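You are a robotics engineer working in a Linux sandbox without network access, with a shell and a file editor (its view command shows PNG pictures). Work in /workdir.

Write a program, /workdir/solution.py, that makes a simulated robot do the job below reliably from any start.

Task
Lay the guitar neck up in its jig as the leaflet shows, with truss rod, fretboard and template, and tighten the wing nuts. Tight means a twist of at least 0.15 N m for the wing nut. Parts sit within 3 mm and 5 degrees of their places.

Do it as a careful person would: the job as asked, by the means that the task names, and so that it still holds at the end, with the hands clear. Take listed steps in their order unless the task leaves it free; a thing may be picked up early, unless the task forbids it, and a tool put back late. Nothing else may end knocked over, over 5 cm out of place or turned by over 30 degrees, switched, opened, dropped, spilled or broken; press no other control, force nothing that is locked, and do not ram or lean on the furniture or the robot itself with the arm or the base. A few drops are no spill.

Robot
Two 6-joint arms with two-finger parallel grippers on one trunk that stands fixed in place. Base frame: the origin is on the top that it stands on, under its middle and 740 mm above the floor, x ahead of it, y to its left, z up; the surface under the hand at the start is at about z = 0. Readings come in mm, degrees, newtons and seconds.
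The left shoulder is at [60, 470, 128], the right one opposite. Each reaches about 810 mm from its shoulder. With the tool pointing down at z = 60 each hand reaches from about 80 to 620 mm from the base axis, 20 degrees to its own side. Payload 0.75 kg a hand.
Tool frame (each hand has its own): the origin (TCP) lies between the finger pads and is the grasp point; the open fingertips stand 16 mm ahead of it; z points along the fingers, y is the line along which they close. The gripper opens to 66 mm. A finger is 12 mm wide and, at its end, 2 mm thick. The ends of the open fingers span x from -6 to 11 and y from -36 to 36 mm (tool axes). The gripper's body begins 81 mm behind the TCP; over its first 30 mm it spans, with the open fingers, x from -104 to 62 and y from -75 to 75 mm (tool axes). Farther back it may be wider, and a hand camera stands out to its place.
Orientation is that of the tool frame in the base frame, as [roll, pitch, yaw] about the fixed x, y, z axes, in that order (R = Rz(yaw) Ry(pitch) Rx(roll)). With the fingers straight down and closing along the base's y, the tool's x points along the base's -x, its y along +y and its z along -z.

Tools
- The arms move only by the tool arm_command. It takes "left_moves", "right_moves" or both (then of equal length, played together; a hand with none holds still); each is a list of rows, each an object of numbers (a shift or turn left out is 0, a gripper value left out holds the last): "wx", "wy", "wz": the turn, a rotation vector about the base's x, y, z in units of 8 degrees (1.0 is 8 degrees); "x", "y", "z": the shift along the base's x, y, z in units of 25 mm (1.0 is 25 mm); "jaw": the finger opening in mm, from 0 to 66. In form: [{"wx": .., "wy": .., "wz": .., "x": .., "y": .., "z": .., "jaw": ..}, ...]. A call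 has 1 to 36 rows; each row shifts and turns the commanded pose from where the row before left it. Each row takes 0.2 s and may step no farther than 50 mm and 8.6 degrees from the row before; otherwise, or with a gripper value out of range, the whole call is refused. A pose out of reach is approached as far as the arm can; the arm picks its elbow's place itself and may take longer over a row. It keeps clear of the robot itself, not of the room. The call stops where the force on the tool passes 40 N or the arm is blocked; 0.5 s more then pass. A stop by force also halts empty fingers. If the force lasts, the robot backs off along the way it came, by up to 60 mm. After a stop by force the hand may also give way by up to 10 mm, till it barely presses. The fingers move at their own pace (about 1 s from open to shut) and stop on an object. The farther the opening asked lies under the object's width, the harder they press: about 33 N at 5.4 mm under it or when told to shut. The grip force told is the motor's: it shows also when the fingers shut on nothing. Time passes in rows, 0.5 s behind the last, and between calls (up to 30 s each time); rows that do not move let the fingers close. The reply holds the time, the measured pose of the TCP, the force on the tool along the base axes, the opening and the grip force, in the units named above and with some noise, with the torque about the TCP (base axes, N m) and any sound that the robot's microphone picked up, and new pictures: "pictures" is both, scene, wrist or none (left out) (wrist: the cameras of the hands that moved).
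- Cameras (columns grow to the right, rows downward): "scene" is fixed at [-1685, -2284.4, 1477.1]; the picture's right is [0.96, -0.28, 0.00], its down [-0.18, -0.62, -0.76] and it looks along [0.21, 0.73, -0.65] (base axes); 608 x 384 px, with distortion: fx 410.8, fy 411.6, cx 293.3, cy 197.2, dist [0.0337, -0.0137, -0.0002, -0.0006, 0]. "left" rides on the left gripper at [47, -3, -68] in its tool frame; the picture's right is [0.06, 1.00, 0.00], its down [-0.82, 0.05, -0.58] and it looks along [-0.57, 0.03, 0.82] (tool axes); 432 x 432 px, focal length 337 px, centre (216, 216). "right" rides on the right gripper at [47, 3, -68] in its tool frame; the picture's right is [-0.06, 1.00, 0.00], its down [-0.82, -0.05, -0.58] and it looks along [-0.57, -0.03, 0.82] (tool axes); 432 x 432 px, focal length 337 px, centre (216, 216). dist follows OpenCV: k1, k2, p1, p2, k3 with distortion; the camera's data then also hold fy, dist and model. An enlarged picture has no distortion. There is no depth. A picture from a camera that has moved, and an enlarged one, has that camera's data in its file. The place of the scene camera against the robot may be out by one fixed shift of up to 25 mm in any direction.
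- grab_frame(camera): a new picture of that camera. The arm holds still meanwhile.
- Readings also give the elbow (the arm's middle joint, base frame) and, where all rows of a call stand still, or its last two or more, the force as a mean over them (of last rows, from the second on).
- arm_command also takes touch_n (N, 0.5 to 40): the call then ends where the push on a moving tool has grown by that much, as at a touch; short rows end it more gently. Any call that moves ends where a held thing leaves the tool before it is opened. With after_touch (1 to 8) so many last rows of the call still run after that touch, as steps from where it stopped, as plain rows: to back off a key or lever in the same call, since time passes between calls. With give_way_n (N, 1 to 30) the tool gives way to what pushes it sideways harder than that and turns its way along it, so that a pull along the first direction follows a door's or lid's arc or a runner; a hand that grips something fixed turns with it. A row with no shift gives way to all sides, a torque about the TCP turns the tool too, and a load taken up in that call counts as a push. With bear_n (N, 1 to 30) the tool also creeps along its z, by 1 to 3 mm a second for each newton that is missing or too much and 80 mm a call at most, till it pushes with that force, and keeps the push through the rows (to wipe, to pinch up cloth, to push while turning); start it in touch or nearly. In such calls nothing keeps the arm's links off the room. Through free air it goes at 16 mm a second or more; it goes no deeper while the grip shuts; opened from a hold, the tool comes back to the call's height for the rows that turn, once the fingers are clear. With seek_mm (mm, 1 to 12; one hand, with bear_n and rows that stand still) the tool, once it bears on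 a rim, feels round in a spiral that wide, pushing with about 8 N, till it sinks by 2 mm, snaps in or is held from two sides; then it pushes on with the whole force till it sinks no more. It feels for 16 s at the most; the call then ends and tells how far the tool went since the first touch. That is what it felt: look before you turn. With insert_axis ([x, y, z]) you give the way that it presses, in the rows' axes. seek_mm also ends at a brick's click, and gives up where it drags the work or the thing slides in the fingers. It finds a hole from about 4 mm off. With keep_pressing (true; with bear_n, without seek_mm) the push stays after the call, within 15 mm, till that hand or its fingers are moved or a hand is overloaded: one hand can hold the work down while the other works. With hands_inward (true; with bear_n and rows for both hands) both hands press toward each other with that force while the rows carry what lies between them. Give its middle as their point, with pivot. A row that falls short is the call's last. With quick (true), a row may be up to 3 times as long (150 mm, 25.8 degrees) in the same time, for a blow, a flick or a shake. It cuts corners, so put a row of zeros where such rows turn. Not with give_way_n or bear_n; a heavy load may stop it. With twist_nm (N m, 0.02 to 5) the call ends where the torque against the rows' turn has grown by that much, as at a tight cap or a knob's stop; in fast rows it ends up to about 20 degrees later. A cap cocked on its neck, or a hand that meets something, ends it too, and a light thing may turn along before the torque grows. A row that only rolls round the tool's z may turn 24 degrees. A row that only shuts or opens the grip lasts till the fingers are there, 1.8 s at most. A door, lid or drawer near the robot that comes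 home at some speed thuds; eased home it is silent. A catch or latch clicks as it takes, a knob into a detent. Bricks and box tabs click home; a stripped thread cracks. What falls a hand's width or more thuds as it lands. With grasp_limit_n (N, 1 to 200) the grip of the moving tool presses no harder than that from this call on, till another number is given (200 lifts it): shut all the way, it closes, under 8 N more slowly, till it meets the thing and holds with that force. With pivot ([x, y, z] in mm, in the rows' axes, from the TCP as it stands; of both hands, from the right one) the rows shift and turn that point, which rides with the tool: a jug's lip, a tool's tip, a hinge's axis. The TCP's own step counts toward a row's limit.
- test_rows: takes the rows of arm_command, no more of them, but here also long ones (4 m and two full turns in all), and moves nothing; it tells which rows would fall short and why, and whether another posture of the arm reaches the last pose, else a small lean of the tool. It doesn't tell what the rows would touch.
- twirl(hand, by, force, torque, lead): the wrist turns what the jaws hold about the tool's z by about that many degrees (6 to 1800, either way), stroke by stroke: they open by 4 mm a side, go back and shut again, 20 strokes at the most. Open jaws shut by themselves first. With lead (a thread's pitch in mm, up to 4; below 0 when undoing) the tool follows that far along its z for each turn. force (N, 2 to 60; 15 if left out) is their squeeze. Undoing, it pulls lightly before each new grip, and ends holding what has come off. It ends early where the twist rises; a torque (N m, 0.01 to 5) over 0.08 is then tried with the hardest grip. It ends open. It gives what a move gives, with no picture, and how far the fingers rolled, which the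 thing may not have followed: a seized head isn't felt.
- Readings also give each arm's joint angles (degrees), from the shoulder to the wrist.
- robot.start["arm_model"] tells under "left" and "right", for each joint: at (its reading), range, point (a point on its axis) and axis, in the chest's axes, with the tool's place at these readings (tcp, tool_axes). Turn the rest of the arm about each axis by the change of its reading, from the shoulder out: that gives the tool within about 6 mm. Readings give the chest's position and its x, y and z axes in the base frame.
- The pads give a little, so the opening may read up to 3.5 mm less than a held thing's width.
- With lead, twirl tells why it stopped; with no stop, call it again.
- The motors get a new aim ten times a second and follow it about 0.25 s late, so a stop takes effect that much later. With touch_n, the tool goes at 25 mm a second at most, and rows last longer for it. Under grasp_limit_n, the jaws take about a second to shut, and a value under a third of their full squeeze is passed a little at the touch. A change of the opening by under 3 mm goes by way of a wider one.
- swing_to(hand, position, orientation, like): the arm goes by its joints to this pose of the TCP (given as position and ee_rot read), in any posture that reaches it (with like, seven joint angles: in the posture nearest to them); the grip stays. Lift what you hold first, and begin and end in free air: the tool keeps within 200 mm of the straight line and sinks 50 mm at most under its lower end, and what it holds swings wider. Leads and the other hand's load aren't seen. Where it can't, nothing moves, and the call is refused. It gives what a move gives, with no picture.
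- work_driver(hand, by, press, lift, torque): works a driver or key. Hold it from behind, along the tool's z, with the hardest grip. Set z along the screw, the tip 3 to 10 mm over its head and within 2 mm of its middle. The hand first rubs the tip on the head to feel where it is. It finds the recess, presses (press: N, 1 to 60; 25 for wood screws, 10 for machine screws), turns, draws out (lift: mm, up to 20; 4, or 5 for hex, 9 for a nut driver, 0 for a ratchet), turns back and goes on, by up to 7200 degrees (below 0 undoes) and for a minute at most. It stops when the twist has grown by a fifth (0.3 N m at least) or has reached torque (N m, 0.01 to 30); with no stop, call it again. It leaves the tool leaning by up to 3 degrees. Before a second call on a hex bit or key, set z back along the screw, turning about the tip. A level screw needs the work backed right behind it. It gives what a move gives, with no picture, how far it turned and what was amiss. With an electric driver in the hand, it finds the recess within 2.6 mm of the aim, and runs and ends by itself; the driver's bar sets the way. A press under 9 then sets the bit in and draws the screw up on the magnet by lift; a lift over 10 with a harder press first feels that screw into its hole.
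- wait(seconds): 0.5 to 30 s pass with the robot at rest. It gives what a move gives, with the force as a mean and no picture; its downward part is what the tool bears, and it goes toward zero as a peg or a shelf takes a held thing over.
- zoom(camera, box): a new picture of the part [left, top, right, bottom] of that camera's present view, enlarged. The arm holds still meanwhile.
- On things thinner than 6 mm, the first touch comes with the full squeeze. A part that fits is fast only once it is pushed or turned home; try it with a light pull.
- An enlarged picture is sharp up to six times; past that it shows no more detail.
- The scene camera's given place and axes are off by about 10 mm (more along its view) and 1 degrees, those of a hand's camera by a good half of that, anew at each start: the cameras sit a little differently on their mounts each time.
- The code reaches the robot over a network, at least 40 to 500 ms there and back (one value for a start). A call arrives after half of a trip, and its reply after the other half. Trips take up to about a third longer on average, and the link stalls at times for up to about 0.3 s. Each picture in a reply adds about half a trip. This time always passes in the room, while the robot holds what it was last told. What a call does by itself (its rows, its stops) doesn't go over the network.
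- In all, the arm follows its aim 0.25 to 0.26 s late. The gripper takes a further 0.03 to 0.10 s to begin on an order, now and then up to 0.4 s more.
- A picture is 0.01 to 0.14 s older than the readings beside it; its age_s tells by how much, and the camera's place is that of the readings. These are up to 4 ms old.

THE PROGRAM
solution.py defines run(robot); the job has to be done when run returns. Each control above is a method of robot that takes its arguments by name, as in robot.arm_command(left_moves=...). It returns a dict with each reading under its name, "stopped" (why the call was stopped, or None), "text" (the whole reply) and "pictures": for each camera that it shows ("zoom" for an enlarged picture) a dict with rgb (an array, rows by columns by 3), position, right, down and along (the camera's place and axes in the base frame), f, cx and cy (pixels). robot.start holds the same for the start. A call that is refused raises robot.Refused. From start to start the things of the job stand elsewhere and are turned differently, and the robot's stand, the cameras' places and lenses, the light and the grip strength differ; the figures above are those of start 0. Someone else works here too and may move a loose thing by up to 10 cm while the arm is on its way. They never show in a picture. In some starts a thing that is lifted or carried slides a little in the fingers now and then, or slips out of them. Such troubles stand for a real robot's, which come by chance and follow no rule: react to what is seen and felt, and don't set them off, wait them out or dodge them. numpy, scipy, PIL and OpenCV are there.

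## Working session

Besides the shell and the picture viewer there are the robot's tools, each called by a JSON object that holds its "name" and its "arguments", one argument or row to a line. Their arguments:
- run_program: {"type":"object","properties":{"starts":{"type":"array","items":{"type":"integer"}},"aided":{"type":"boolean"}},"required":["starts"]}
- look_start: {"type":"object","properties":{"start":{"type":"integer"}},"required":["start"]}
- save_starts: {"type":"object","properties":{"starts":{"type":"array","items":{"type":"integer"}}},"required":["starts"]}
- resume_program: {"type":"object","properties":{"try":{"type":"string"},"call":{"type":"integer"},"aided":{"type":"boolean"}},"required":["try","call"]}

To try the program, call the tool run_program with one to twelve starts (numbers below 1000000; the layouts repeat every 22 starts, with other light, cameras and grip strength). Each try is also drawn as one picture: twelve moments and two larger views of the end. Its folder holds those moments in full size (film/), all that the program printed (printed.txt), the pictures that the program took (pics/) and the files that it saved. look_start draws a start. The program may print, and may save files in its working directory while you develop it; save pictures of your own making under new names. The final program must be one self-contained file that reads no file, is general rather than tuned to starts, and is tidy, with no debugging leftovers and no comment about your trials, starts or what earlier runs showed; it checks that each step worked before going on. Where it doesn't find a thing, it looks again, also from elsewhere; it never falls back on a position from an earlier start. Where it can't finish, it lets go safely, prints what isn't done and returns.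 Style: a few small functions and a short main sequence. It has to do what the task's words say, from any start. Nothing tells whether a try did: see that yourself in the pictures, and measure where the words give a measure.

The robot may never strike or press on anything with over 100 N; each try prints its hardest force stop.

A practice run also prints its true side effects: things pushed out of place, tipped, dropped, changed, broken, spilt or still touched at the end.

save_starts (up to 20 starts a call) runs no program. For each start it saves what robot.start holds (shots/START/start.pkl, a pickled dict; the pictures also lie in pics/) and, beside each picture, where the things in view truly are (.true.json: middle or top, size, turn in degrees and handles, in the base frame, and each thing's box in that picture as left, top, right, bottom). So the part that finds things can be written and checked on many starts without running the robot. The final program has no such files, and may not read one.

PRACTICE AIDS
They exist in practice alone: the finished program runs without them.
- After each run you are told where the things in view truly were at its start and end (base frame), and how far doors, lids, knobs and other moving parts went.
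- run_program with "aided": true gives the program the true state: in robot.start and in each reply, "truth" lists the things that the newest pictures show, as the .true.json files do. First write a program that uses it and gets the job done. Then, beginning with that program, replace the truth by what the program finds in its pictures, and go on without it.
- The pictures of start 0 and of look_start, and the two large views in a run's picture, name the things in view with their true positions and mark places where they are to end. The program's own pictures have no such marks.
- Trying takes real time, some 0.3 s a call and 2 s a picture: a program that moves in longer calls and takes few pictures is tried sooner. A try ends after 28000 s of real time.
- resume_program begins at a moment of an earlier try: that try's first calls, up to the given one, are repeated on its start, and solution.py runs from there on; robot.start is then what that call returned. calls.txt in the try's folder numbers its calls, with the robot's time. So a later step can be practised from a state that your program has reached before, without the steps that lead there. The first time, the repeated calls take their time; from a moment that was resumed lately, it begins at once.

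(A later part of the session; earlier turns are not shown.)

```bash
cd /workdir && cat src/e_arm.py src/f_find.py src/g_take.py
```

```text
# ---------------------------------------------------------------- moving an arm

REACH = 598                                           # shoulder to wrist, with the elbow still a little bent
CLEAR = 150                                           # at this height a hand and its load clear all on the bench
RUN_UP = np.array([1.2, 2.2, 1.8, 1.5, -1.5, 2])      # degrees of travel that take up the friction of each joint
LAG = np.array([-.28, .25, .05, -.18, .15, -.27])     # usual degrees from aim to reading after such a run-up
BACKLASH = np.array([.55, 1.1, 1.3, .35, -.4, .5])    # how much more a joint trails when it goes the other way
FINGER_TIP, BODY = 16.5, np.array(list(product((-104, -20, 62), (-75, 0, 75), [-81])))
FREE_VIEW = 22                                        # degrees from the tool's z at which the fingers hide least


def row_between(start, end):
    twist = twist_to(end, start)
    return dict(zip(('x', 'y', 'z', 'wx', 'wy', 'wz'), np.r_[twist[:3] / 25, np.degrees(twist[3:]) / 8].tolist()))


def gripper_corners(opening):
    """The tips and roots of the fingers and the gripper's body, in the tool's frame."""
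    tips, roots = (product(xs, (-opening / 2 - thick, opening / 2 + thick), [z])
                   for xs, thick, z in (((-2.5, 6.5), 2, FINGER_TIP), ((-22, 30), 32, -41)))
    return np.array([*tips, *roots, *BODY])


class Arm:
    """An arm with its gripper and camera. It takes true poses; aim holds the joint angles told to the motors."""

    def __init__(self, robot, world, hand):
        self.robot, self.world, self.hand, self.chain = robot, world, hand, world.chains[hand]
        self.shoulder, self.aim, self.lag = self.chain.points[1], self.chain.home, LAG
        self.bench, self.hold, self.adrift = None, None, True
        self.clockwise = np.sign(self.chain.axes[5] @ self.chain.tool[:3, 2])
        tool = self.read(robot.start)
        self.camera_shift = robot.start['pictures'][hand]['position'] - (tool @ given_mount(hand))[:3, 3]

    @property
    def tool(self):
        return self.world[self.hand]

    @property
    def roll(self):
        """The wrist's turn, clockwise as seen from behind the fingers."""
        return self.world.joints[self.hand][5] * self.clockwise

    @property
    def give(self):
        """By how many mm something holds the tool above its aim."""
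        return (self.chain.forward(self.world.joints[self.hand] - self.lag)[0] - self.chain.forward(self.aim)[0])[2, 3]

    @property
    def is_up(self):
        return self.tool[2, 3] > CLEAR - 18

    def read(self, reply):
        tool = pose(reply[f'{self.hand}_position'], rot('xyz', reply[f'{self.hand}_ee_rot']))
        self.world.follow(self.hand, self.chain.inverse(tool, np.array(reply[f'{self.hand}_joint angles'])[JOINTS])[0])
        self.opening = reply[f'{self.hand}_width']
        self.stopped = reply.get('stopped') or ('out of reach' if 'out of reach' in reply.get('text', '') else None)
        return tool

    def joints_for(self, T, seed=None):
        return self.chain.inverse(T, seed)[0] - self.world.offsets(self.hand) - self.lag

    def strain(self, T, opening=66, wound=False):
        """How awkward a pose is; infinite where it is out of reach or meets the arm's own base.
        A wound wrist is ready for a long clockwise turn."""
        stretch, corners = norm(apply(T, [0, 0, -200]) - self.shoulder), apply(T, gripper_corners(opening))
        room = norm(corners[:, :2] - self.shoulder[:2], axis=1) - np.where(corners[:, 2] < 108, 108, 72)
        if stretch > REACH or room.min() < 0:
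            return np.inf
        roll = (self.chain.guess(T)[5] + 180) % 360 - 180
        winding = abs(roll + 130 * self.clockwise) if wound else max(0, abs(roll) - 110)
        return max(0, stretch - 520) / 40 + np.maximum(0, 20 - room).sum() / 2.5 + winding / 20

    def reaches(self, T, opening=66):
        q, miss = self.chain.inverse(T)
        return self.strain(T, opening) < np.inf and miss < .1 and abs(q[5]) < 163 and 15 < q[4] < 120

    def overhead(self, T):
        """The pose lifted clear of the bench, and drawn toward the shoulder if it would be out of reach."""
        T = raised(T, max(0, CLEAR - T[2, 3]))
        wrist = apply(T, [0, 0, -200]) - self.shoulder
        return flat(*wrist[:2] * min(0, np.sqrt(REACH ** 2 - wrist[2] ** 2) / norm(wrist[:2]) - 1), 0) @ T

    def rows_to(self, start, end, step, turn):
        """How many rows lie between two aims, at that many mm and degrees a row."""
        twist = twist_to(self.chain.forward(end)[0], self.chain.forward(start)[0])
        return max(norm(twist[:3]) / step, np.degrees(norm(twist[3:])) / turn) + 1e-6

    def send(self, aims, jaw=None, **options):
        """Plays a row for each aim, or more where one would be too long. Tells whether all of them ran."""
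        turn = 24 if options.get('quick') else 8.4
        aims = np.vstack([np.linspace(a, b, 2 + int(max(self.rows_to(a, b, 48, turn), abs(b - a)[5] / 24)))[1:]
                          for a, b in zip([self.aim, *aims], aims)])
        for batch in np.array_split(aims, -(-len(aims) // 36)):
            poses = [self.chain.forward(q)[0] for q in [self.aim, *batch]]
            rows = [row_between(*pair) for pair in zip(poses, poses[1:])]
            if jaw is not None:
                rows[0]['jaw'] = jaw
            self.read(self.robot.arm_command(**{f'{self.hand}_moves': rows}, **options))
            self.aim = batch[-1]
            if self.stopped:
                self.aim, self.adrift = self.world.joints[self.hand] - self.lag, True
                break
        return not self.stopped

    def glide(self, path, step=45, turn=8, **options):
        """Eases along a path of aims, by at most step mm and turn degrees a row."""
        path = np.vstack([self.aim] + [np.linspace(a, b, 2 + int(abs(b - a).max() / 3))[1:]
                                       for a, b in zip([self.aim, *path], path)])
        length = np.cumsum([0] + [self.rows_to(a, b, step, turn) for a, b in zip(path, path[1:])])
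        count = np.arange(1, int(length[-1] + 1.7) + 2)
        marks = np.cumsum(np.minimum(np.minimum(count, count[::-1]), 2.5))
        marks *= length[-1] / marks[-1]
        return self.send(np.transpose([np.interp(marks, length, joint) for joint in path.T]), **options)

    def straight(self, start, end, seed):
        """Aims along the straight line between two poses, with each joint's backlash taken up."""
        twist, aims = twist_to(end, start), [seed]
        for share in np.linspace(0, 1, 2 + int(norm(twist[:3]) / 20)):
            aims.append(self.joints_for(moved(start, twist * share), aims[-1]))
        against = np.clip(.5 - 2.5 * np.gradient(aims[1:], axis=0) * np.sign(RUN_UP), 0, 1)
        return list(aims[1:] - BACKLASH * against)

    def shift(self, T, **options):
        return self.glide(self.straight(self.tool, T, self.aim), **options)

    def lift(self, height):
        return self.shift(raised(self.tool, height), step=12)

    def sunk(self, depth):
        return self.chain.inverse(raised(self.chain.forward(self.aim)[0], -depth), self.aim)[0]

    def lower(self, depth, step=5):
        """Lowers the aim, wherever the tool is; what stops the tool is pressed the harder."""
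        return self.glide([self.sunk(part) for part in np.linspace(0, depth, 2 + int(abs(depth) / 10))[1:]], step=step)

    def seek(self):
        """Bears down and feels round till the held part sinks in as far as it goes."""
        rows = {f'{self.hand}_moves': [{'z': 0}] * 2}
        self.read(self.robot.arm_command(**rows, bear_n=6, seek_mm=4, insert_axis=[0, 0, -1]))
        self.aim, self.adrift = self.world.joints[self.hand] - self.lag, True

    def swing(self, T):
        """Goes quickly to a pose in free air."""
        q = self.joints_for(T)
        aim = self.chain.forward(q)[0]
        try:
            self.read(self.robot.swing_to(
                hand=self.hand, position=aim[:3, 3].tolist(), like=np.insert(q, 2, 0).tolist(),
                orientation=Rotation.from_matrix(aim[:3, :3]).as_euler('xyz', degrees=True).tolist()))
        except self.robot.Refused:
            return self.glide([q])
        self.aim, self.adrift = self.world.joints[self.hand] - self.lag if self.stopped else q, bool(self.stopped)
        return not self.stopped

    def rise(self):
        return self.is_up or self.shift(self.overhead(self.tool))

    def travel(self, T):
        """Up, over and down to a pose."""
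        return self.rise() and self.swing(self.overhead(T)) and (T[2, 3] > CLEAR - 1 or self.shift(T))

    def settle(self, T, tolerance, radius=0, tries=4):
        """Comes to a pose by the same run-up again and again, until all within radius of the tool is that near."""
        if self.adrift:
            self.swing(self.tool)
        for attempt in range(tries):
            q = self.joints_for(T, self.aim)
            if not self.send([q - RUN_UP * share for share in (1, 1, .66, .33, 0)]):
                return False
            change = (self.world.joints[self.hand] - q - self.lag) * max(.5, 1 - .3 * attempt)
            self.lag = np.clip(self.lag + change, LAG - 1.5, LAG + 1.5)
            miss = twist_to(T, self.tool)
            if np.hypot(norm(miss[:2]), miss[5] * radius) < tolerance:
                break
        return True

    def set_jaw(self, opening):
        self.send([self.aim] * 2, jaw=opening)

    def viewpoint(self, point, distance, slant=4, avoid=None):
        """A pose from which the camera sees a point, if it can at that slant, with the tool well away from avoid."""
        yaw = np.degrees(np.arctan2(*(point - self.shoulder)[1::-1]))
        for slant in sorted(range(4, 65, 6), key=lambda angle: abs(angle - slant)):
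            turn = rot('yz', [FREE_VIEW - slant, yaw]) @ DOWN[:3, :3]
            sight, nearest = turn @ rot('y', -FREE_VIEW)[:, 2], point - turn @ given_mount(self.hand)[:3, 3]
            T = pose(nearest - sight * max(distance, (nearest[2] - CLEAR) / sight[2]), turn)
            if self.reaches(T) and (avoid is None or norm(T[:2, 3] - avoid[:2]) > 260):
                return T

    def park(self):
        spot = flat(270, 400 * SIDE[self.hand], 220) @ DOWN
        if norm(self.tool[:3, 3] - spot[:3, 3]) > 30:
            self.travel(spot)

    def shoot(self, point=None, radius=0):
        """A picture's data; with a point, an enlarged picture of what lies within radius of it."""
        if point is None:
            return self.robot.grab_frame(camera=self.hand)['pictures'][self.hand]
        whole = self.robot.start['pictures'][self.hand]
        seen, size = apply(inv(self.world[self.hand, 'camera']), point), len(whole['rgb'])
        half = int(np.clip(radius * whole['f'] / seen[2], size / 12, size / 2))
        centre = np.int32(np.clip(seen[:2] / seen[2] * whole['f'] + size / 2, half, size - half))
        return self.robot.zoom(camera=self.hand, box=np.r_[centre - half, centre + half].tolist())['pictures']['zoom']

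    def develop(self, data):
        axes = Rotation.from_matrix(np.transpose([data['right'], data['down'], data['along']])).as_matrix()
        tool = pose(data['position'] - self.camera_shift, axes) @ inv(given_mount(self.hand))
        joints = self.chain.inverse(tool, self.world.joints[self.hand])[0]
        return Picture(data, self.hand, joints, self.opening, self.bench)

    def look(self, point=None, radius=0):
        """Learns from a new picture. Gives, for each part that should show, the share of its edges found."""
        return self.world.see(self.develop(self.shoot(point, radius)))

    def inspect(self, part, doubt, zoom=0):
        """Looks at a part that may have moved by about doubt; if it does not match, allows for four times as much."""
        picture = self.develop(self.shoot(self.world[part][:3, 3], zoom) if zoom else self.shoot())
        if kind_of(part) == 'nut':
            return self.world.see_nut(picture, part, doubt)
        self.world.loosen(part, doubt)
        share, before = self.world.see(picture)[part], self.world.snapshot()
        if share is not None and share <= GOOD:
            self.world.loosen(part, 4 * doubt)
            share = self.world.see(picture, [part])[part]
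            if not share or share <= GOOD:
                self.world.restore(before)
        return share is not None and share > GOOD
# ---------------------------------------------------------------- finding the parts

BARS, NUTS, PINS = ([f'{kind} {k}' for k in range(count)] for kind, count in (('bar', 2), ('nut', 4), ('pin', 2)))
LOOSE = [['neck'], ['board'], ['rod'], ['template'], ['block'], BARS, NUTS]
LEAST_SCORE = dict(jig=.2, neck=.5, rod=.6, board=.5, template=.28, bar=.55, block=.6, nut=.73)
LIES_AT = dict(rod=REST_TOP, board=REST_TOP, template=REST_TOP)
BENCH = (50, -600, 690, 680)
# x, y, z, yaw and pitch of the left hand for pictures that cover its half of the bench
SURVEY = [(290, 145, 250, -29, 18), (428, 276, 224, -6, 19), (479, 584, 343, -90, 16), (269, 477, 305, 108, 29),
          (169, 174, 366, 89, 32)]
SECOND_SURVEY = [(370, 145, 312, -154, 21), (395, 585, 279, -20, 21), (471, 320, 373, 142, 33),
                 (236, 445, 294, 98, 28), (112, 148, 323, -4, 12)]


def survey(arms, views):
    """Pictures of the whole bench."""
    pictures = []
    for arm in arms:
        side, shots = SIDE[arm.hand], []
        for x, y, z, yaw, pitch in views:
            arm.travel(pose([x, y * side, z], rot('yz', [pitch, yaw * side])) @ DOWN)
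            shots.append(arm.shoot())
        arm.park()
        if arm.bench is None:
            arm.bench = bench_colour([shot['rgb'] for shot in shots])
        pictures += [arm.develop(shot) for shot in shots]
    return pictures


def covers(world, part, point, margin):
    """Whether a point lies over a part's outline."""
    corners = SHAPES[kind_of(part)].edges[:, :2]
    inside = apply(inv(world[part]), point)[:2]
    return (inside > corners.min(0) - margin).all() and (inside < corners.max(0) + margin).all()


def locate(world, pictures, parts, area=BENCH):
    """Searches the pictures for like parts that lie on the bench, and enters them. Gives those still missing.
    Their edges must bear a find out, except for nuts, which are too small for that from afar."""
    kind, missing = kind_of(parts[0]), list(parts)
    found = search([(picture, world.camera_of(picture)) for picture in pictures], SHAPES[kind], LIES_AT.get(kind, 0), area)
    found = [(score - .1 * sum(norm(T[:2, 3] - spot) < 15 for spot in world.empty_spots), T) for score, T in found]
    for score, T in sorted(found, key=lambda find: -find[0]):
        if score < LEAST_SCORE[kind] or not missing:
            break
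        others = [other for other in world.parts() if other not in missing + PINS]
        if any(covers(world, other, T[:3, 3], 6) for other in others) or norm(abs(T[:2, 3]) - [60, 470]) < 105:
            continue
        before, part = world.snapshot(), missing[0]
        if part in world.parts() and kind == 'block' and abs(yaw_of(inv(world[part]) @ T)) > 90:
            T = T @ flat(0, 0, 0, 180)
        shift, turn = dict(jig=(20, 3), nut=(6, 15)).get(kind, (6, 4))
        world.put(part, T, spread([shift, shift, .1], [.03, .03, turn]))
        shares = [1] if kind == 'nut' else [world.see(picture, [part])[part] or 0 for picture in pictures]
        for hand, joints in before[-1].items():
            world.follow(hand, joints)
        if max(shares) > .45:
            missing.remove(part)
        else:
            world.restore(before)
    return missing


def find_all(world, arms):
    wanted = [['jig'], *LOOSE]
    for views in (SURVEY, SECOND_SURVEY):
        pictures = survey(arms, views)
        for picture in pictures[::3]:
            world.match(picture, picture.hand, picture.fingers, [])
        wanted = [missing for parts in wanted if (missing := locate(world, pictures, parts))]
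        if not wanted:
            break
    else:
        raise Trouble(f'not found: {", ".join(sum(wanted, []))}')
    for pin, y in zip(PINS, (22, -22)):
        world.put(pin, flat(0, y, BLOCK_THICK / 2), spread(.3, .5), 'block')


def find_again(world, arms, arm, part):
    """Looks for a part that is not where it was thought to be: round that place first, then all over the bench."""
    spot = world[part][:2, 3]
    view = arm.viewpoint(np.r_[spot, 0], 330)
    if view is not None and arm.travel(view):
        if not locate(world, [arm.develop(arm.shoot())], [part], np.r_[spot - 140, spot + 140]):
            return
    world.empty_spots.append(spot)
    arm.park()
    for views in (SECOND_SURVEY, SURVEY):
        if not locate(world, survey(arms, views), [part]):
            return
    raise Trouble(f'{part} is lost')
# ---------------------------------------------------------------- taking a part

LEAFLET = 210       # the hands keep from going farther than this past the jig, where the leaflet leans
# Where the fingertips go on a part, how far they may slide or be skewed, and the part's width and top there.
Hold = namedtuple('Hold', 'x y height yaw slide skew width opening top')
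HOLDS = dict(
    neck=[Hold(26, 0, 3, 0, 0, 0, 51.3, 66, NECK_THICK)], rod=[Hold(0, 0, 4.5, 0, 0, 0, 5.8, 24, 9)],
    board=[Hold(0, 0, .8, 0, 0, 0, 49.5, 66, BOARD_THICK)], template=[Hold(0, 1.5, .8, 4, 0, 0, 54, 66, BOARD_THICK)],
    bar=[Hold(0, 0, 4, 90, 16, 0, 24, 42, BAR_THICK)], block=[Hold(0, 0, 4, 90, 0, 0, 32, 54, 35)],
    pin=[Hold(0, 0, 17, 0, 0, 0, 6, 24, PIN_LENGTH)],
    nut=[Hold(0, 0, 0, 0, 0, 20, 14.2, 28, 18), Hold(0, 0, 10, 90, 0, 12, 34, 44, 18)])
RADIUS = dict(neck=330, rod=214, board=210, template=65, bar=46, block=45, pin=0, nut=0)
Plan = namedtuple('Plan', 'arm hold grip leaning target')


def grips(kind, upright):
    """Ways to hold a part: cost, the hold, the tool's pose against the part, and that pose leaning to reach farther."""
    spins, tilts = range(0, 360, 30 if kind == 'pin' else 180), [0] if upright else range(-30, 31, 10)
    leans = (0, -6, 6, -12, 12) if RADIUS[kind] < 50 and kind != 'pin' and not upright else [0]
    for rank, hold in enumerate(HOLDS[kind][:1] if upright else HOLDS[kind]):
        slides, skews = np.unique(np.linspace(-hold.slide, hold.slide, 5)), {-hold.skew, 0, hold.skew}
        for slide, skew, spin, tilt, lean in product(slides, skews, spins, tilts, leans):
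            place = flat(hold.x, hold.y, hold.height + abs(tilt) / 15, hold.yaw) @ flat(slide, 0, 0, spin + skew)
            tool, leaning = (place @ pose([0, 0, 0], rot('xy', [angle, tilt])) @ DOWN @ flat(-1, 0, -FINGER_TIP)
                             for angle in (0, lean))
            cost = 8 * rank + abs(slide) / 10 + abs(skew) / 5 + abs(tilt) / 5 + abs(lean) / 1.5
            yield cost, hold, tool, raised(leaning, abs(lean) / 5)


def clashes(world, part, tool, opening):
    """Whether the open gripper would come near another part."""
    points = np.vstack([apply(world[other], SHAPES[kind_of(other)].edges[:, :3])
                        for other in world.parts() if other != part and world.parent[other] != part])
    points = apply(inv(tool), points[points[:, 2] > apply(tool, [0, 0, FINGER_TIP])[2] + 1])
    gripper = finger_shape(opening)
    gripper.solid(BODY[:, :2], -111, -81)
    return any((points @ planes[:, :3].T + planes[:, 3]).max(1).min(initial=9) < 4.5 for planes in gripper.solids)


def plan(world, arms, part, targets, upright=False):
    """The easiest way for one arm to bring a part to one of the targets, or None."""
    options, source, leaflet, best = [], world[part], world['jig'][0, 3] + LEAFLET, None
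    for arm, (cost, hold, grip, leaning) in product(arms, grips(kind_of(part), upright)):
        cost += max(arm.strain(raised(source @ leaning, height), hold.opening) for height in (0, 45))
        cost += max(0, (apply(source @ leaning, BODY) @ [1, 0, -.36]).max() - leaflet) / 15
        if cost < np.inf:
            options += [(cost + arm.strain(raised(target @ grip, 30), wound=upright), Plan(arm, hold, grip, leaning, target))
                        for target in targets]
    options = sorted((option for option in options if option[0] < np.inf), key=lambda option: option[0])
    ends = ((way, (source @ way.leaning, way.target @ way.grip)) for _, way in options)
    reachable = ((way, tools) for way, tools in ends if all(way.arm.reaches(T, way.hold.opening) for T in tools))
    for way, tools in islice(reachable, 40):
        if not any(clashes(world, part, T, way.hold.opening) for T in tools):
            return way
        best = best or way
    return best


def clear_the_way(arms, arm):
    for other in arms:
        if other is not arm:
            other.park()


def is_there(world, arm, part, shift, turn):
    """Looks whether a part lies about where it should, and learns just where."""
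    part = 'block' if world.parent[part] == 'block' else part
    return arm.inspect(part, spread([shift, shift, .1], [.05, .05, turn]), zoom=70 * (kind_of(part) == 'nut'))


def holds(arm):
    return max(arm.hold.width - 6, arm.hold.width / 2) < arm.opening < arm.hold.width + 5


def let_go(world, arm, part):
    """Opens the fingers and draws the hand up and away."""
    if world.parent[part] == arm.hand:
        world.attach(part, None)
    arm.set_jaw(max(arm.hold.opening, min(round(arm.opening), 66)))
    arm.lift(45)
    arm.shift(arm.overhead(arm.tool), jaw=66)


def close_in(world, way, part):
    """Brings the open fingers down round a part. Where they go right down to the bench, its touch tells their height,
    and a look whether the part lies between them."""
    arm, hold = way.arm, way.hold
    for _ in range(3):
        tool = world[part] @ way.leaning
        if not arm.settle(raised(tool, hold.top - hold.height + 5), .8, min(RADIUS[kind_of(part)], 60)):
            return False
        arm.lower(arm.tool[2, 3] - tool[2, 3] + (-.4 if hold.height else 3))
        if hold.height:
            return True
        gap = apply(arm.tool, gripper_corners(arm.opening))[:, 2].min()
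        if abs(gap) < 6:
            world.assume(arm.hand, None, raised(arm.tool, -gap), spread([99, 99, .3], 99))
        if is_there(world, arm, part, 1, 1) and gap < 6 and abs(twist_to(inv(arm.tool) @ world[part], inv(way.leaning))[0]) < 2:
            return True
        arm.lift(hold.top + 5)
    return False


def off_the_bases(world, arms, part):
    """The shift that takes a part out from under the arms' shoulders."""
    outline = apply(world[part], SHAPES[kind_of(part)].edges[:, :3])[:, :2]
    nearest = min((point - arm.shoulder[:2] for arm in arms for point in outline), key=norm)
    return flat(*nearest * max(0, 128 / norm(nearest) - 1), 0)


def take(world, arms, way, part):
    """Grips a part and lifts it a little. Tells whether that worked."""
    arm, kind = way.arm, kind_of(part)
    if way.hold.opening < 66:
        arm.set_jaw(way.hold.opening)
    arm.shift(raised(world[part] @ way.leaning, 40), jaw=way.hold.opening)
    if not is_there(world, arm, part, 1.5, 1) or not close_in(world, way, part):
        return False
    aside = off_the_bases(world, arms, part)
    world.homes.setdefault(part, []).append(aside @ world[part])
    world.attach(part, arm.hand)
    arm.set_jaw(0)
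    if holds(arm):
        shift, turn = dict(template=(1, 8), nut=(.4, 8)).get(kind, (.4, .4))
        world.loosen(part, spread([2 if kind == 'template' else .5, 4, .5], [8, 1.5, 4]))
        world.assume(part, arm.hand, inv(way.grip), spread([99, shift, 99], [.8, 99, turn]))
        if aside[:2, 3].any():
            arm.shift(raised(aside @ arm.tool, 12), step=12)
        arm.lift(45)
    return holds(arm)


def fetch(world, arms, part, targets, upright=False):
    """Picks a part up so that it can be brought to one of the targets. Gives the plan, or None if there is none."""
    for _ in range(8):
        way, planned = plan(world, arms, part, targets, upright), world[part]
        if way is None:
            return None
        clear_the_way(arms, way.arm)
        way.arm.hold = way.hold
        if way.arm.travel(way.arm.overhead(planned @ way.leaning)) and is_there(world, way.arm, part, 3, 2):
            if (abs(twist_to(world[part], planned)) > spread(12, 12)).any():
                continue
            if take(world, arms, way, part):
                return way
        recover(world, arms, way.arm, part)
    raise Trouble(f'{part} cannot be picked up')


def recover(world, arms, arm, part):
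    """Finds a part again that was missed, moved or lost from the fingers."""
    if arm.opening < 60 or not arm.is_up:
        let_go(world, arm, part)
    find_again(world, arms, arm, 'block' if world.parent[part] == 'block' else part)
```

```bash
cd /workdir && cat src/h_place.py src/i_nuts.py src/j_main.py
```

```text
# ---------------------------------------------------------------- putting a part in its place

# depth: from the first touch down to the place; fall: how far above it the fingers have to let go;
# near: by how much it may stop short of that; blind: whether the held part hides what it has to fit on
Seat = namedtuple('Seat', 'base pose depth spins fall near blind', defaults=([0], 0, 2, False))
# The neck's direction, and where its middle has to be then to pass the mast and the left arm's base.
TURNING = np.array([(-90, 240, 20), (-55, 220, 30), (-30, 190, 110), (0, 185, 190), (25, 195, 260), (37, 245, 305),
                    (45, 270, 295), (55, 290, 220), (90, 285, 140)])


def turning_path(arm, start, end):
    """Aims that carry the neck round, end for end."""
    aims, last, side = [arm.joints_for(start)], arm.joints_for(end), SIDE[arm.hand]
    way = np.sign(yaw_of(arm.chain.forward((aims[0] + last) / 2)[0] @ inv(start)))
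    for direction in np.linspace(-90, 90, 25) * way:
        T = flat(0, 0, 0, direction - 90 * way) @ end
        x, y = (np.interp(direction * side, TURNING[:, 0], column) for column in TURNING.T[1:])
        T[:2, 3] = x, y * side
        aims.append(arm.joints_for(T, aims[-1]))
    return aims + [last]


def holding(world, part, T):
    """The tool's pose that puts the held part at T."""
    return T @ inv(world.value[part])


def recheck(arm, part, shift, turn, zoom=0):
    """Looks how a part sits in the fingers."""
    return arm.inspect(part, spread([shift, shift / 4, shift], [turn / 3, turn, turn / 3]), zoom)


def bring(world, arm, part, T):
    """Carries the held part to a pose. A long part goes slowly and is kept level."""
    if RADIUS[kind_of(part)] < 100:
        return arm.travel(holding(world, part, T))
    recheck(arm, part, 1.5, 2)
    now, end = world[part], holding(world, part, T)
    start, over = (arm.overhead(X) for X in (holding(world, part, flat(*now[:3, 3], yaw_of(now))), end))
    turned = abs(yaw_of(inv(now) @ T)) > 90
    path = arm.straight(arm.tool, start, arm.aim)
    path += turning_path(arm, start, over) if turned else [arm.joints_for(over)]
    return arm.glide(path + arm.straight(over, end, path[-1]), step=25, turn=5)


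def watch_end(world, arms, arm, part):
    """Brings the free hand's camera to the near end of a long part. Gives that arm and the point it sees."""
    helper, radius = next(other for other in arms if other is not arm), RADIUS[kind_of(part)]
    ends = apply(world[part], [(radius - 20, 0, 0), (20 - radius, 0, 0)])
    point = ends[norm(ends - helper.shoulder, axis=1).argmin()]
    view = helper.viewpoint(point, 300, avoid=arm.tool[:3, 3]) if radius > 100 else None
    if view is not None and helper.travel(view):
        helper.look()
        return helper, point
    return None, None


def insert(world, arm, part, seat):
    """Lowers the held part into its seat bit by bit, feeling round where it stops short. Tells whether it is in."""
    def height():
        return (world[part] - world[seat.base] @ seat.pose)[2, 3] - seat.fall

    aimed = height()
    while height() > 1.5:
        goal = max(min(height(), seat.depth - seat.fall + 1) - 6, -3)
        if not arm.lower(aimed - goal, step=3):
            return False
        aimed, reached = goal, height()
        if reached > goal + 4.5:
            if reached < seat.near:
                break
            arm.seek()
            aimed = height()
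            if aimed > reached - 1.5 or aimed < 3:
                return aimed < max(seat.near, 3)
    return True


def line_up(world, arms, arm, part, seat):
    """Brings the held part just over its seat."""
    def over(gap):
        return holding(world, part, raised(world[seat.base] @ seat.pose, seat.depth + gap))

    radius = RADIUS[kind_of(part)]
    if seat.base == 'neck':
        world.loosen('neck', spread([.5, .5, .1], [.03, .02, .1]))
    recheck(arm, part, 1.5, 2)
    helper, point = watch_end(world, arms, arm, part)
    arm.settle(over(5), 2, radius)
    recheck(arm, part, .3, .2)
    if helper:
        helper.look(point, 80)
    elif radius < 50:
        recheck(arm, part, .2, .2, zoom=32 + radius)
    return holds(arm) and arm.settle(over(3), .45, radius, tries=5)


def is_seated(world, arm, part, seat):
    """Looks from the side whether a part lies in its seat."""
    kind, seen = kind_of(part), False
    corners, radius = SHAPES[kind].edges[:, :3], RADIUS[kind]
    world.put(part, seat.pose, spread([1, .6, 3], [1, .8, .2]), seat.base)
    for slant, distance in ((40, 170), (22, 200), (52, 230)):
        view = arm.viewpoint(world[part][:3, 3], distance + radius / 2, slant)
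        if view is not None and arm.travel(view):
            seen |= arm.inspect(part, spread([.5, .3, 1], [.2, .2, .1]), zoom=60 * (radius == 0))
        if seen and abs(apply(world.value[part], corners) - apply(seat.pose, corners)).max() < 5:
            world.assume(part, seat.base, seat.pose, spread([1, 1, .2], [.2, .05, 1]))
            return True
    return False


def middle_spots(world, part):
    """Places for a part on the bench between the arms, as far as can be from the other things."""
    points = np.vstack([apply(world[other], SHAPES[kind_of(other)].edges[:, :3])
                        for other in world.parts() if part not in (other, world.parent[other])])[:, :2]
    x, y = max(product(range(170, 250, 15), range(-80, 81, 20)),
               key=lambda spot: min(norm(points - spot, axis=1).min(), 95) - norm(np.subtract(spot, (225, 0))) / 6)
    return [flat(x, y, 0, yaw) for yaw in range(0, 360, 30)]


def put_down(world, arm, part, place):
    """Lays the held part on the bench or on its rest. Tells whether it lies there."""
    if not bring(world, arm, part, raised(place, 40)) or not holds(arm):
        return False
    recheck(arm, part, 1.5, 2)
    arm.settle(holding(world, part, raised(place, 8)), 3)
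    arm.lower(world[part][2, 3] - place[2, 3] + 3)
    let_go(world, arm, part)
    world.put(part, flat(*world[part][:2, 3], place[2, 3], yaw_of(world[part])), spread([1, 1, .1], [.03, .03, 1]))
    return is_there(world, arm, part, 2, 3)


def move_to(world, arms, part, places):
    """Takes a part to one of these places on the bench."""
    for _ in range(4):
        way = fetch(world, arms, part, places)
        if way is None:
            break
        if put_down(world, way.arm, part, way.target):
            return
        recover(world, arms, way.arm, part)
    raise Trouble(f'{part} cannot be set down')


def preview(world, arms, seat):
    """Looks at a seat with an empty hand, since the neck may have shifted between its stops."""
    point = (world[seat.base] @ seat.pose)[:3, 3]
    arm = min(arms, key=lambda arm: norm(arm.shoulder - point))
    view = arm.viewpoint(point, 230)
    clear_the_way(arms, arm)
    if view is not None and arm.travel(view):
        world.loosen('board', spread([.5, .3, 0], 0))
        arm.inspect(seat.base, spread([1, .7, .1], [.03, .02, .15]))


def lower_into(world, arms, way, part, seat):
    """Carries the held part to its seat and tries a few times to get it in, unless it has tipped in the fingers."""
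    arm = way.arm
    for attempt in range(4):
        over = raised(world[seat.base] @ seat.pose, seat.depth + 25)
        if not (arm.lift(25) if attempt else bring(world, arm, part, over)) or not holds(arm):
            return False
        if RADIUS[kind_of(part)] > 100 and tilt_of(way.grip @ world.value[part]) > 7:
            return False
        if line_up(world, arms, arm, part, seat) and insert(world, arm, part, seat) and holds(arm):
            return True
    return False


def present(world, arms, part, seat):
    """Brings a part into its seat, by way of the bench's middle if no arm reaches both. Gives the arm that holds it
    there and the seat as the part is turned."""
    for _ in range(5):
        if seat.blind:
            preview(world, arms, seat)
        seats = [seat._replace(pose=seat.pose @ flat(0, 0, 0, spin)) for spin in seat.spins]
        targets = [world[seat.base] @ turned.pose for turned in seats]
        way = fetch(world, arms, part, targets, kind_of(part) == 'nut')
        if way is None:
            load = 'block' if world.parent[part] == 'block' else part
            move_to(world, arms, load, middle_spots(world, load))
            continue
        turned = next(turned for turned, target in zip(seats, targets) if target is way.target)
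        if lower_into(world, arms, way, part, turned):
            return way.arm, turned
        if holds(way.arm) and kind_of(part) == 'pin':
            break
        if not (holds(way.arm) and way.arm.lift(45) and put_down(world, way.arm, part, world.homes[part][-1])):
            recover(world, arms, way.arm, part)
    raise Trouble(f'{part} does not go in')


def fit_in(world, arms, part, seat):
    """Puts a part in its seat and sees that it lies there."""
    for _ in range(4):
        arm, turned = present(world, arms, part, seat)
        let_go(world, arm, part)
        if is_seated(world, arm, part, turned):
            return
    raise Trouble(f'{part} does not lie right')
# ---------------------------------------------------------------- screwing the nuts down

CLAMP_HEIGHT = JIG_TOP + NECK_THICK + BOARD_THICK
NUT_DOWN, THREAD_TOP, PITCH = CLAMP_HEIGHT + BAR_THICK, STUD_TOP - 6.5, 1
STROKE_END = 155            # the wrist's roll at which each stroke ends
SNUG, TIGHT = .2, .3        # N m


def rolled(arm, aim, roll):
    return np.r_[aim[:5], roll * arm.clockwise]


def nut_grip(world, nut):
    """The tool's pose on the hub of a nut that sits on its stud, with the fingertips well clear of the bar."""
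    height = world.value[nut][2, 3]
    return raised(world[nut], max(2.5, NUT_DOWN + 5 - height)) @ DOWN @ flat(0, 0, -FINGER_TIP)


def turn_nut(world, arm, nut, torque, step=24):
    """Shuts the fingers and turns the nut clockwise, pressing it on while it is high. Tells whether the twist rose."""
    start, press = arm.roll, 3 * (world.value[nut][2, 3] > THREAD_TOP - 1.5)
    end = rolled(arm, arm.sunk(press), STROKE_END)
    aims = np.linspace(arm.aim, end, 2 + int((STROKE_END - start) / step))
    if press:
        aims[1:, :5] = end[:5]
    arm.send(aims[:36], jaw=0, quick=True, twist_nm=torque)
    angle = arm.roll - start
    world.value[nut] = world.value[nut] @ flat(0, 0, -angle / 360 * PITCH, -angle)
    return 'torque' in (arm.stopped or '')


def wind_back(world, arm, nut):
    """Opens the fingers, turns the wrist back clear of the wings and comes down round the hub again."""
    if arm.adrift:
        arm.set_jaw(54)
        arm.lift(20)
    q = arm.joints_for(nut_grip(world, nut), arm.aim)
    q = rolled(arm, q, (q[5] * arm.clockwise + 160) % 180 - 160)
    arm.send([arm.aim, rolled(arm, q - RUN_UP, arm.roll), q - RUN_UP], jaw=54, quick=True)
    tool = nut_grip(world, nut)
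    arm.settle(min((tool, tool @ flat(0, 0, 0, 180)), key=lambda T: abs(yaw_of(inv(arm.tool) @ T))), 1.5, tries=3)


def sits_on_stud(world, arm, nut):
    """Looks how high a nut sits on its stud and how it is turned."""
    if arm.opening < 50:
        arm.set_jaw(54)
    return arm.inspect(nut, spread([.1, .1, 2], [.05, .05, 1]), zoom=50)


def screw_down(world, arm, nut, gap):
    """Turns a nut stroke by stroke till it should be gap over the bar. Tells whether the twist rose before that."""
    while world.value[nut][2, 3] > NUT_DOWN + gap:
        wind_back(world, arm, nut)
        if turn_nut(world, arm, nut, SNUG):
            return True
        if not holds(arm):
            break
    return False


def start_nut(world, arms, nut, seat):
    """Puts a nut on its stud and runs it down till it nearly touches the bar. Gives the arm that did it."""
    for _ in range(3):
        arm = present(world, arms, nut, seat)[0]
        yaw = yaw_of(inv(world['jig']) @ world[nut])
        world.put(nut, seat.pose @ flat(0, 0, 0, yaw), spread([.2, .2, .5], [.3, .3, 2]), 'jig')
        turn_nut(world, arm, nut, SNUG)
        for _ in range(4):
            screw_down(world, arm, nut, 1.2)
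            if not sits_on_stud(world, arm, nut):
                break
            if world.value[nut][2, 3] < NUT_DOWN + 3:
                let_go(world, arm, nut)
                return arm
        recover(world, arms, arm, nut)
    raise Trouble(f'{nut} does not go on its stud')


def tighten(world, arms, arm, nut):
    """Tightens a nut; it counts as tight when it lies on the bar and a slow turn from a fresh grip meets the twist."""
    clear_the_way(arms, arm)
    arm.hold = HOLDS['nut'][0]
    arm.travel(min((raised(nut_grip(world, nut), 30) @ flat(0, 0, 0, spin) for spin in (0, 180)), key=arm.strain))
    for _ in range(5):
        if sits_on_stud(world, arm, nut) and screw_down(world, arm, nut, -3) and sits_on_stud(world, arm, nut):
            wind_back(world, arm, nut)
            if turn_nut(world, arm, nut, TIGHT, step=2) and holds(arm) and sits_on_stud(world, arm, nut):
                if world.value[nut][2, 3] < NUT_DOWN + 3:
                    return let_go(world, arm, nut)
    raise Trouble(f'{nut} does not get tight')
# ---------------------------------------------------------------- the job

ANY_WAY = range(0, 360, 30)
NECK_SEAT = Seat('jig', flat(NECK_X, 0, JIG_TOP), 10)
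ROD_SEAT = Seat('neck', flat(-93.5, 0, NECK_THICK - 9.8), 9.8, fall=5.8, near=3.2)
PIN_SEATS = [Seat('neck', flat(x, y, NECK_THICK - 10.5), 10.5, ANY_WAY) for x, y in PIN_HOLES]
BOARD_SEAT = Seat('neck', flat(BOARD_X, 0, NECK_THICK), 16)
TEMPLATE_SEAT = Seat('neck', flat(TEMPLATE_X, 0, HEAD_THICK), 10, blind=True)
BAR_SEATS = [Seat('jig', flat(x, 0, CLAMP_HEIGHT), STUD_TOP - CLAMP_HEIGHT, [0, 180]) for x, _ in STUDS[::2]]
NUT_SEATS = [Seat('jig', flat(x, y, THREAD_TOP), STUD_TOP - THREAD_TOP, ANY_WAY, near=4) for x, y in STUDS]


def in_turn(world, arms, parts, seats):
    """Pairs each seat with the nearest of the like parts that are left, if can be one that a single arm can bring."""
    parts = list(parts)
    for seat in seats:
        place = world[seat.base] @ seat.pose
        targets = [place @ flat(0, 0, 0, spin) for spin in seat.spins]
        parts.sort(key=lambda part: (plan(world, arms, part, targets, part in NUTS) is None,
                                     norm(world[part][:2, 3] - place[:2, 3])))
        yield parts.pop(0), seat


def fit_pins(world, arms):
    """Sets both pins; if their block had to be carried over, it goes back to where it stood."""
    for pin, seat in zip(PINS, PIN_SEATS):
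        fit_in(world, arms, pin, seat)
    if 'block' in world.homes:
        move_to(world, arms, 'block', world.homes['block'][:1])


def fit_bars(world, arms):
    for bar, seat in in_turn(world, arms, BARS, BAR_SEATS):
        fit_in(world, arms, bar, seat)


def fit_nuts(world, arms):
    """Runs all four nuts down before it tightens any, so that the bars stay level."""
    started = [(start_nut(world, arms, nut, seat), nut) for nut, seat in in_turn(world, arms, NUTS, NUT_SEATS)]
    for arm, nut in reversed(started):
        tighten(world, arms, arm, nut)


def clear_hands(world, arms):
    """Lays back whatever is still held, and takes both hands out of the way."""
    for arm in arms:
        for part in world.parts():
            if world.parent[part] == arm.hand and holds(arm):
                arm.lift(45)
                put_down(world, arm, part, world.homes[part][-1])
        if arm.opening < 50:
            arm.set_jaw(54)
        arm.park()


STEPS = {
    'finding the parts': find_all,
    'neck': lambda world, arms: fit_in(world, arms, 'neck', NECK_SEAT),
    'truss rod': lambda world, arms: fit_in(world, arms, 'rod', ROD_SEAT),
    'pins': fit_pins,
    'fretboard': lambda world, arms: fit_in(world, arms, 'board', BOARD_SEAT),
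    'template': lambda world, arms: fit_in(world, arms, 'template', TEMPLATE_SEAT),
    'clamp bars': fit_bars,
    'wing nuts': fit_nuts}


def run(robot):
    chains = {hand: Chain(robot.start, hand) for hand in SIDE}
    world = World(chains, {hand: chains[hand].home for hand in SIDE})
    arms, left_to_do = [Arm(robot, world, hand) for hand in SIDE], list(STEPS)
    try:
        for name, step in STEPS.items():
            step(world, arms)
            left_to_do.remove(name)
    except (Trouble, robot.Refused) as trouble:
        print(f'Stopped: {trouble}. Not done: {", ".join(left_to_do)}.')
    clear_hands(world, arms)
```

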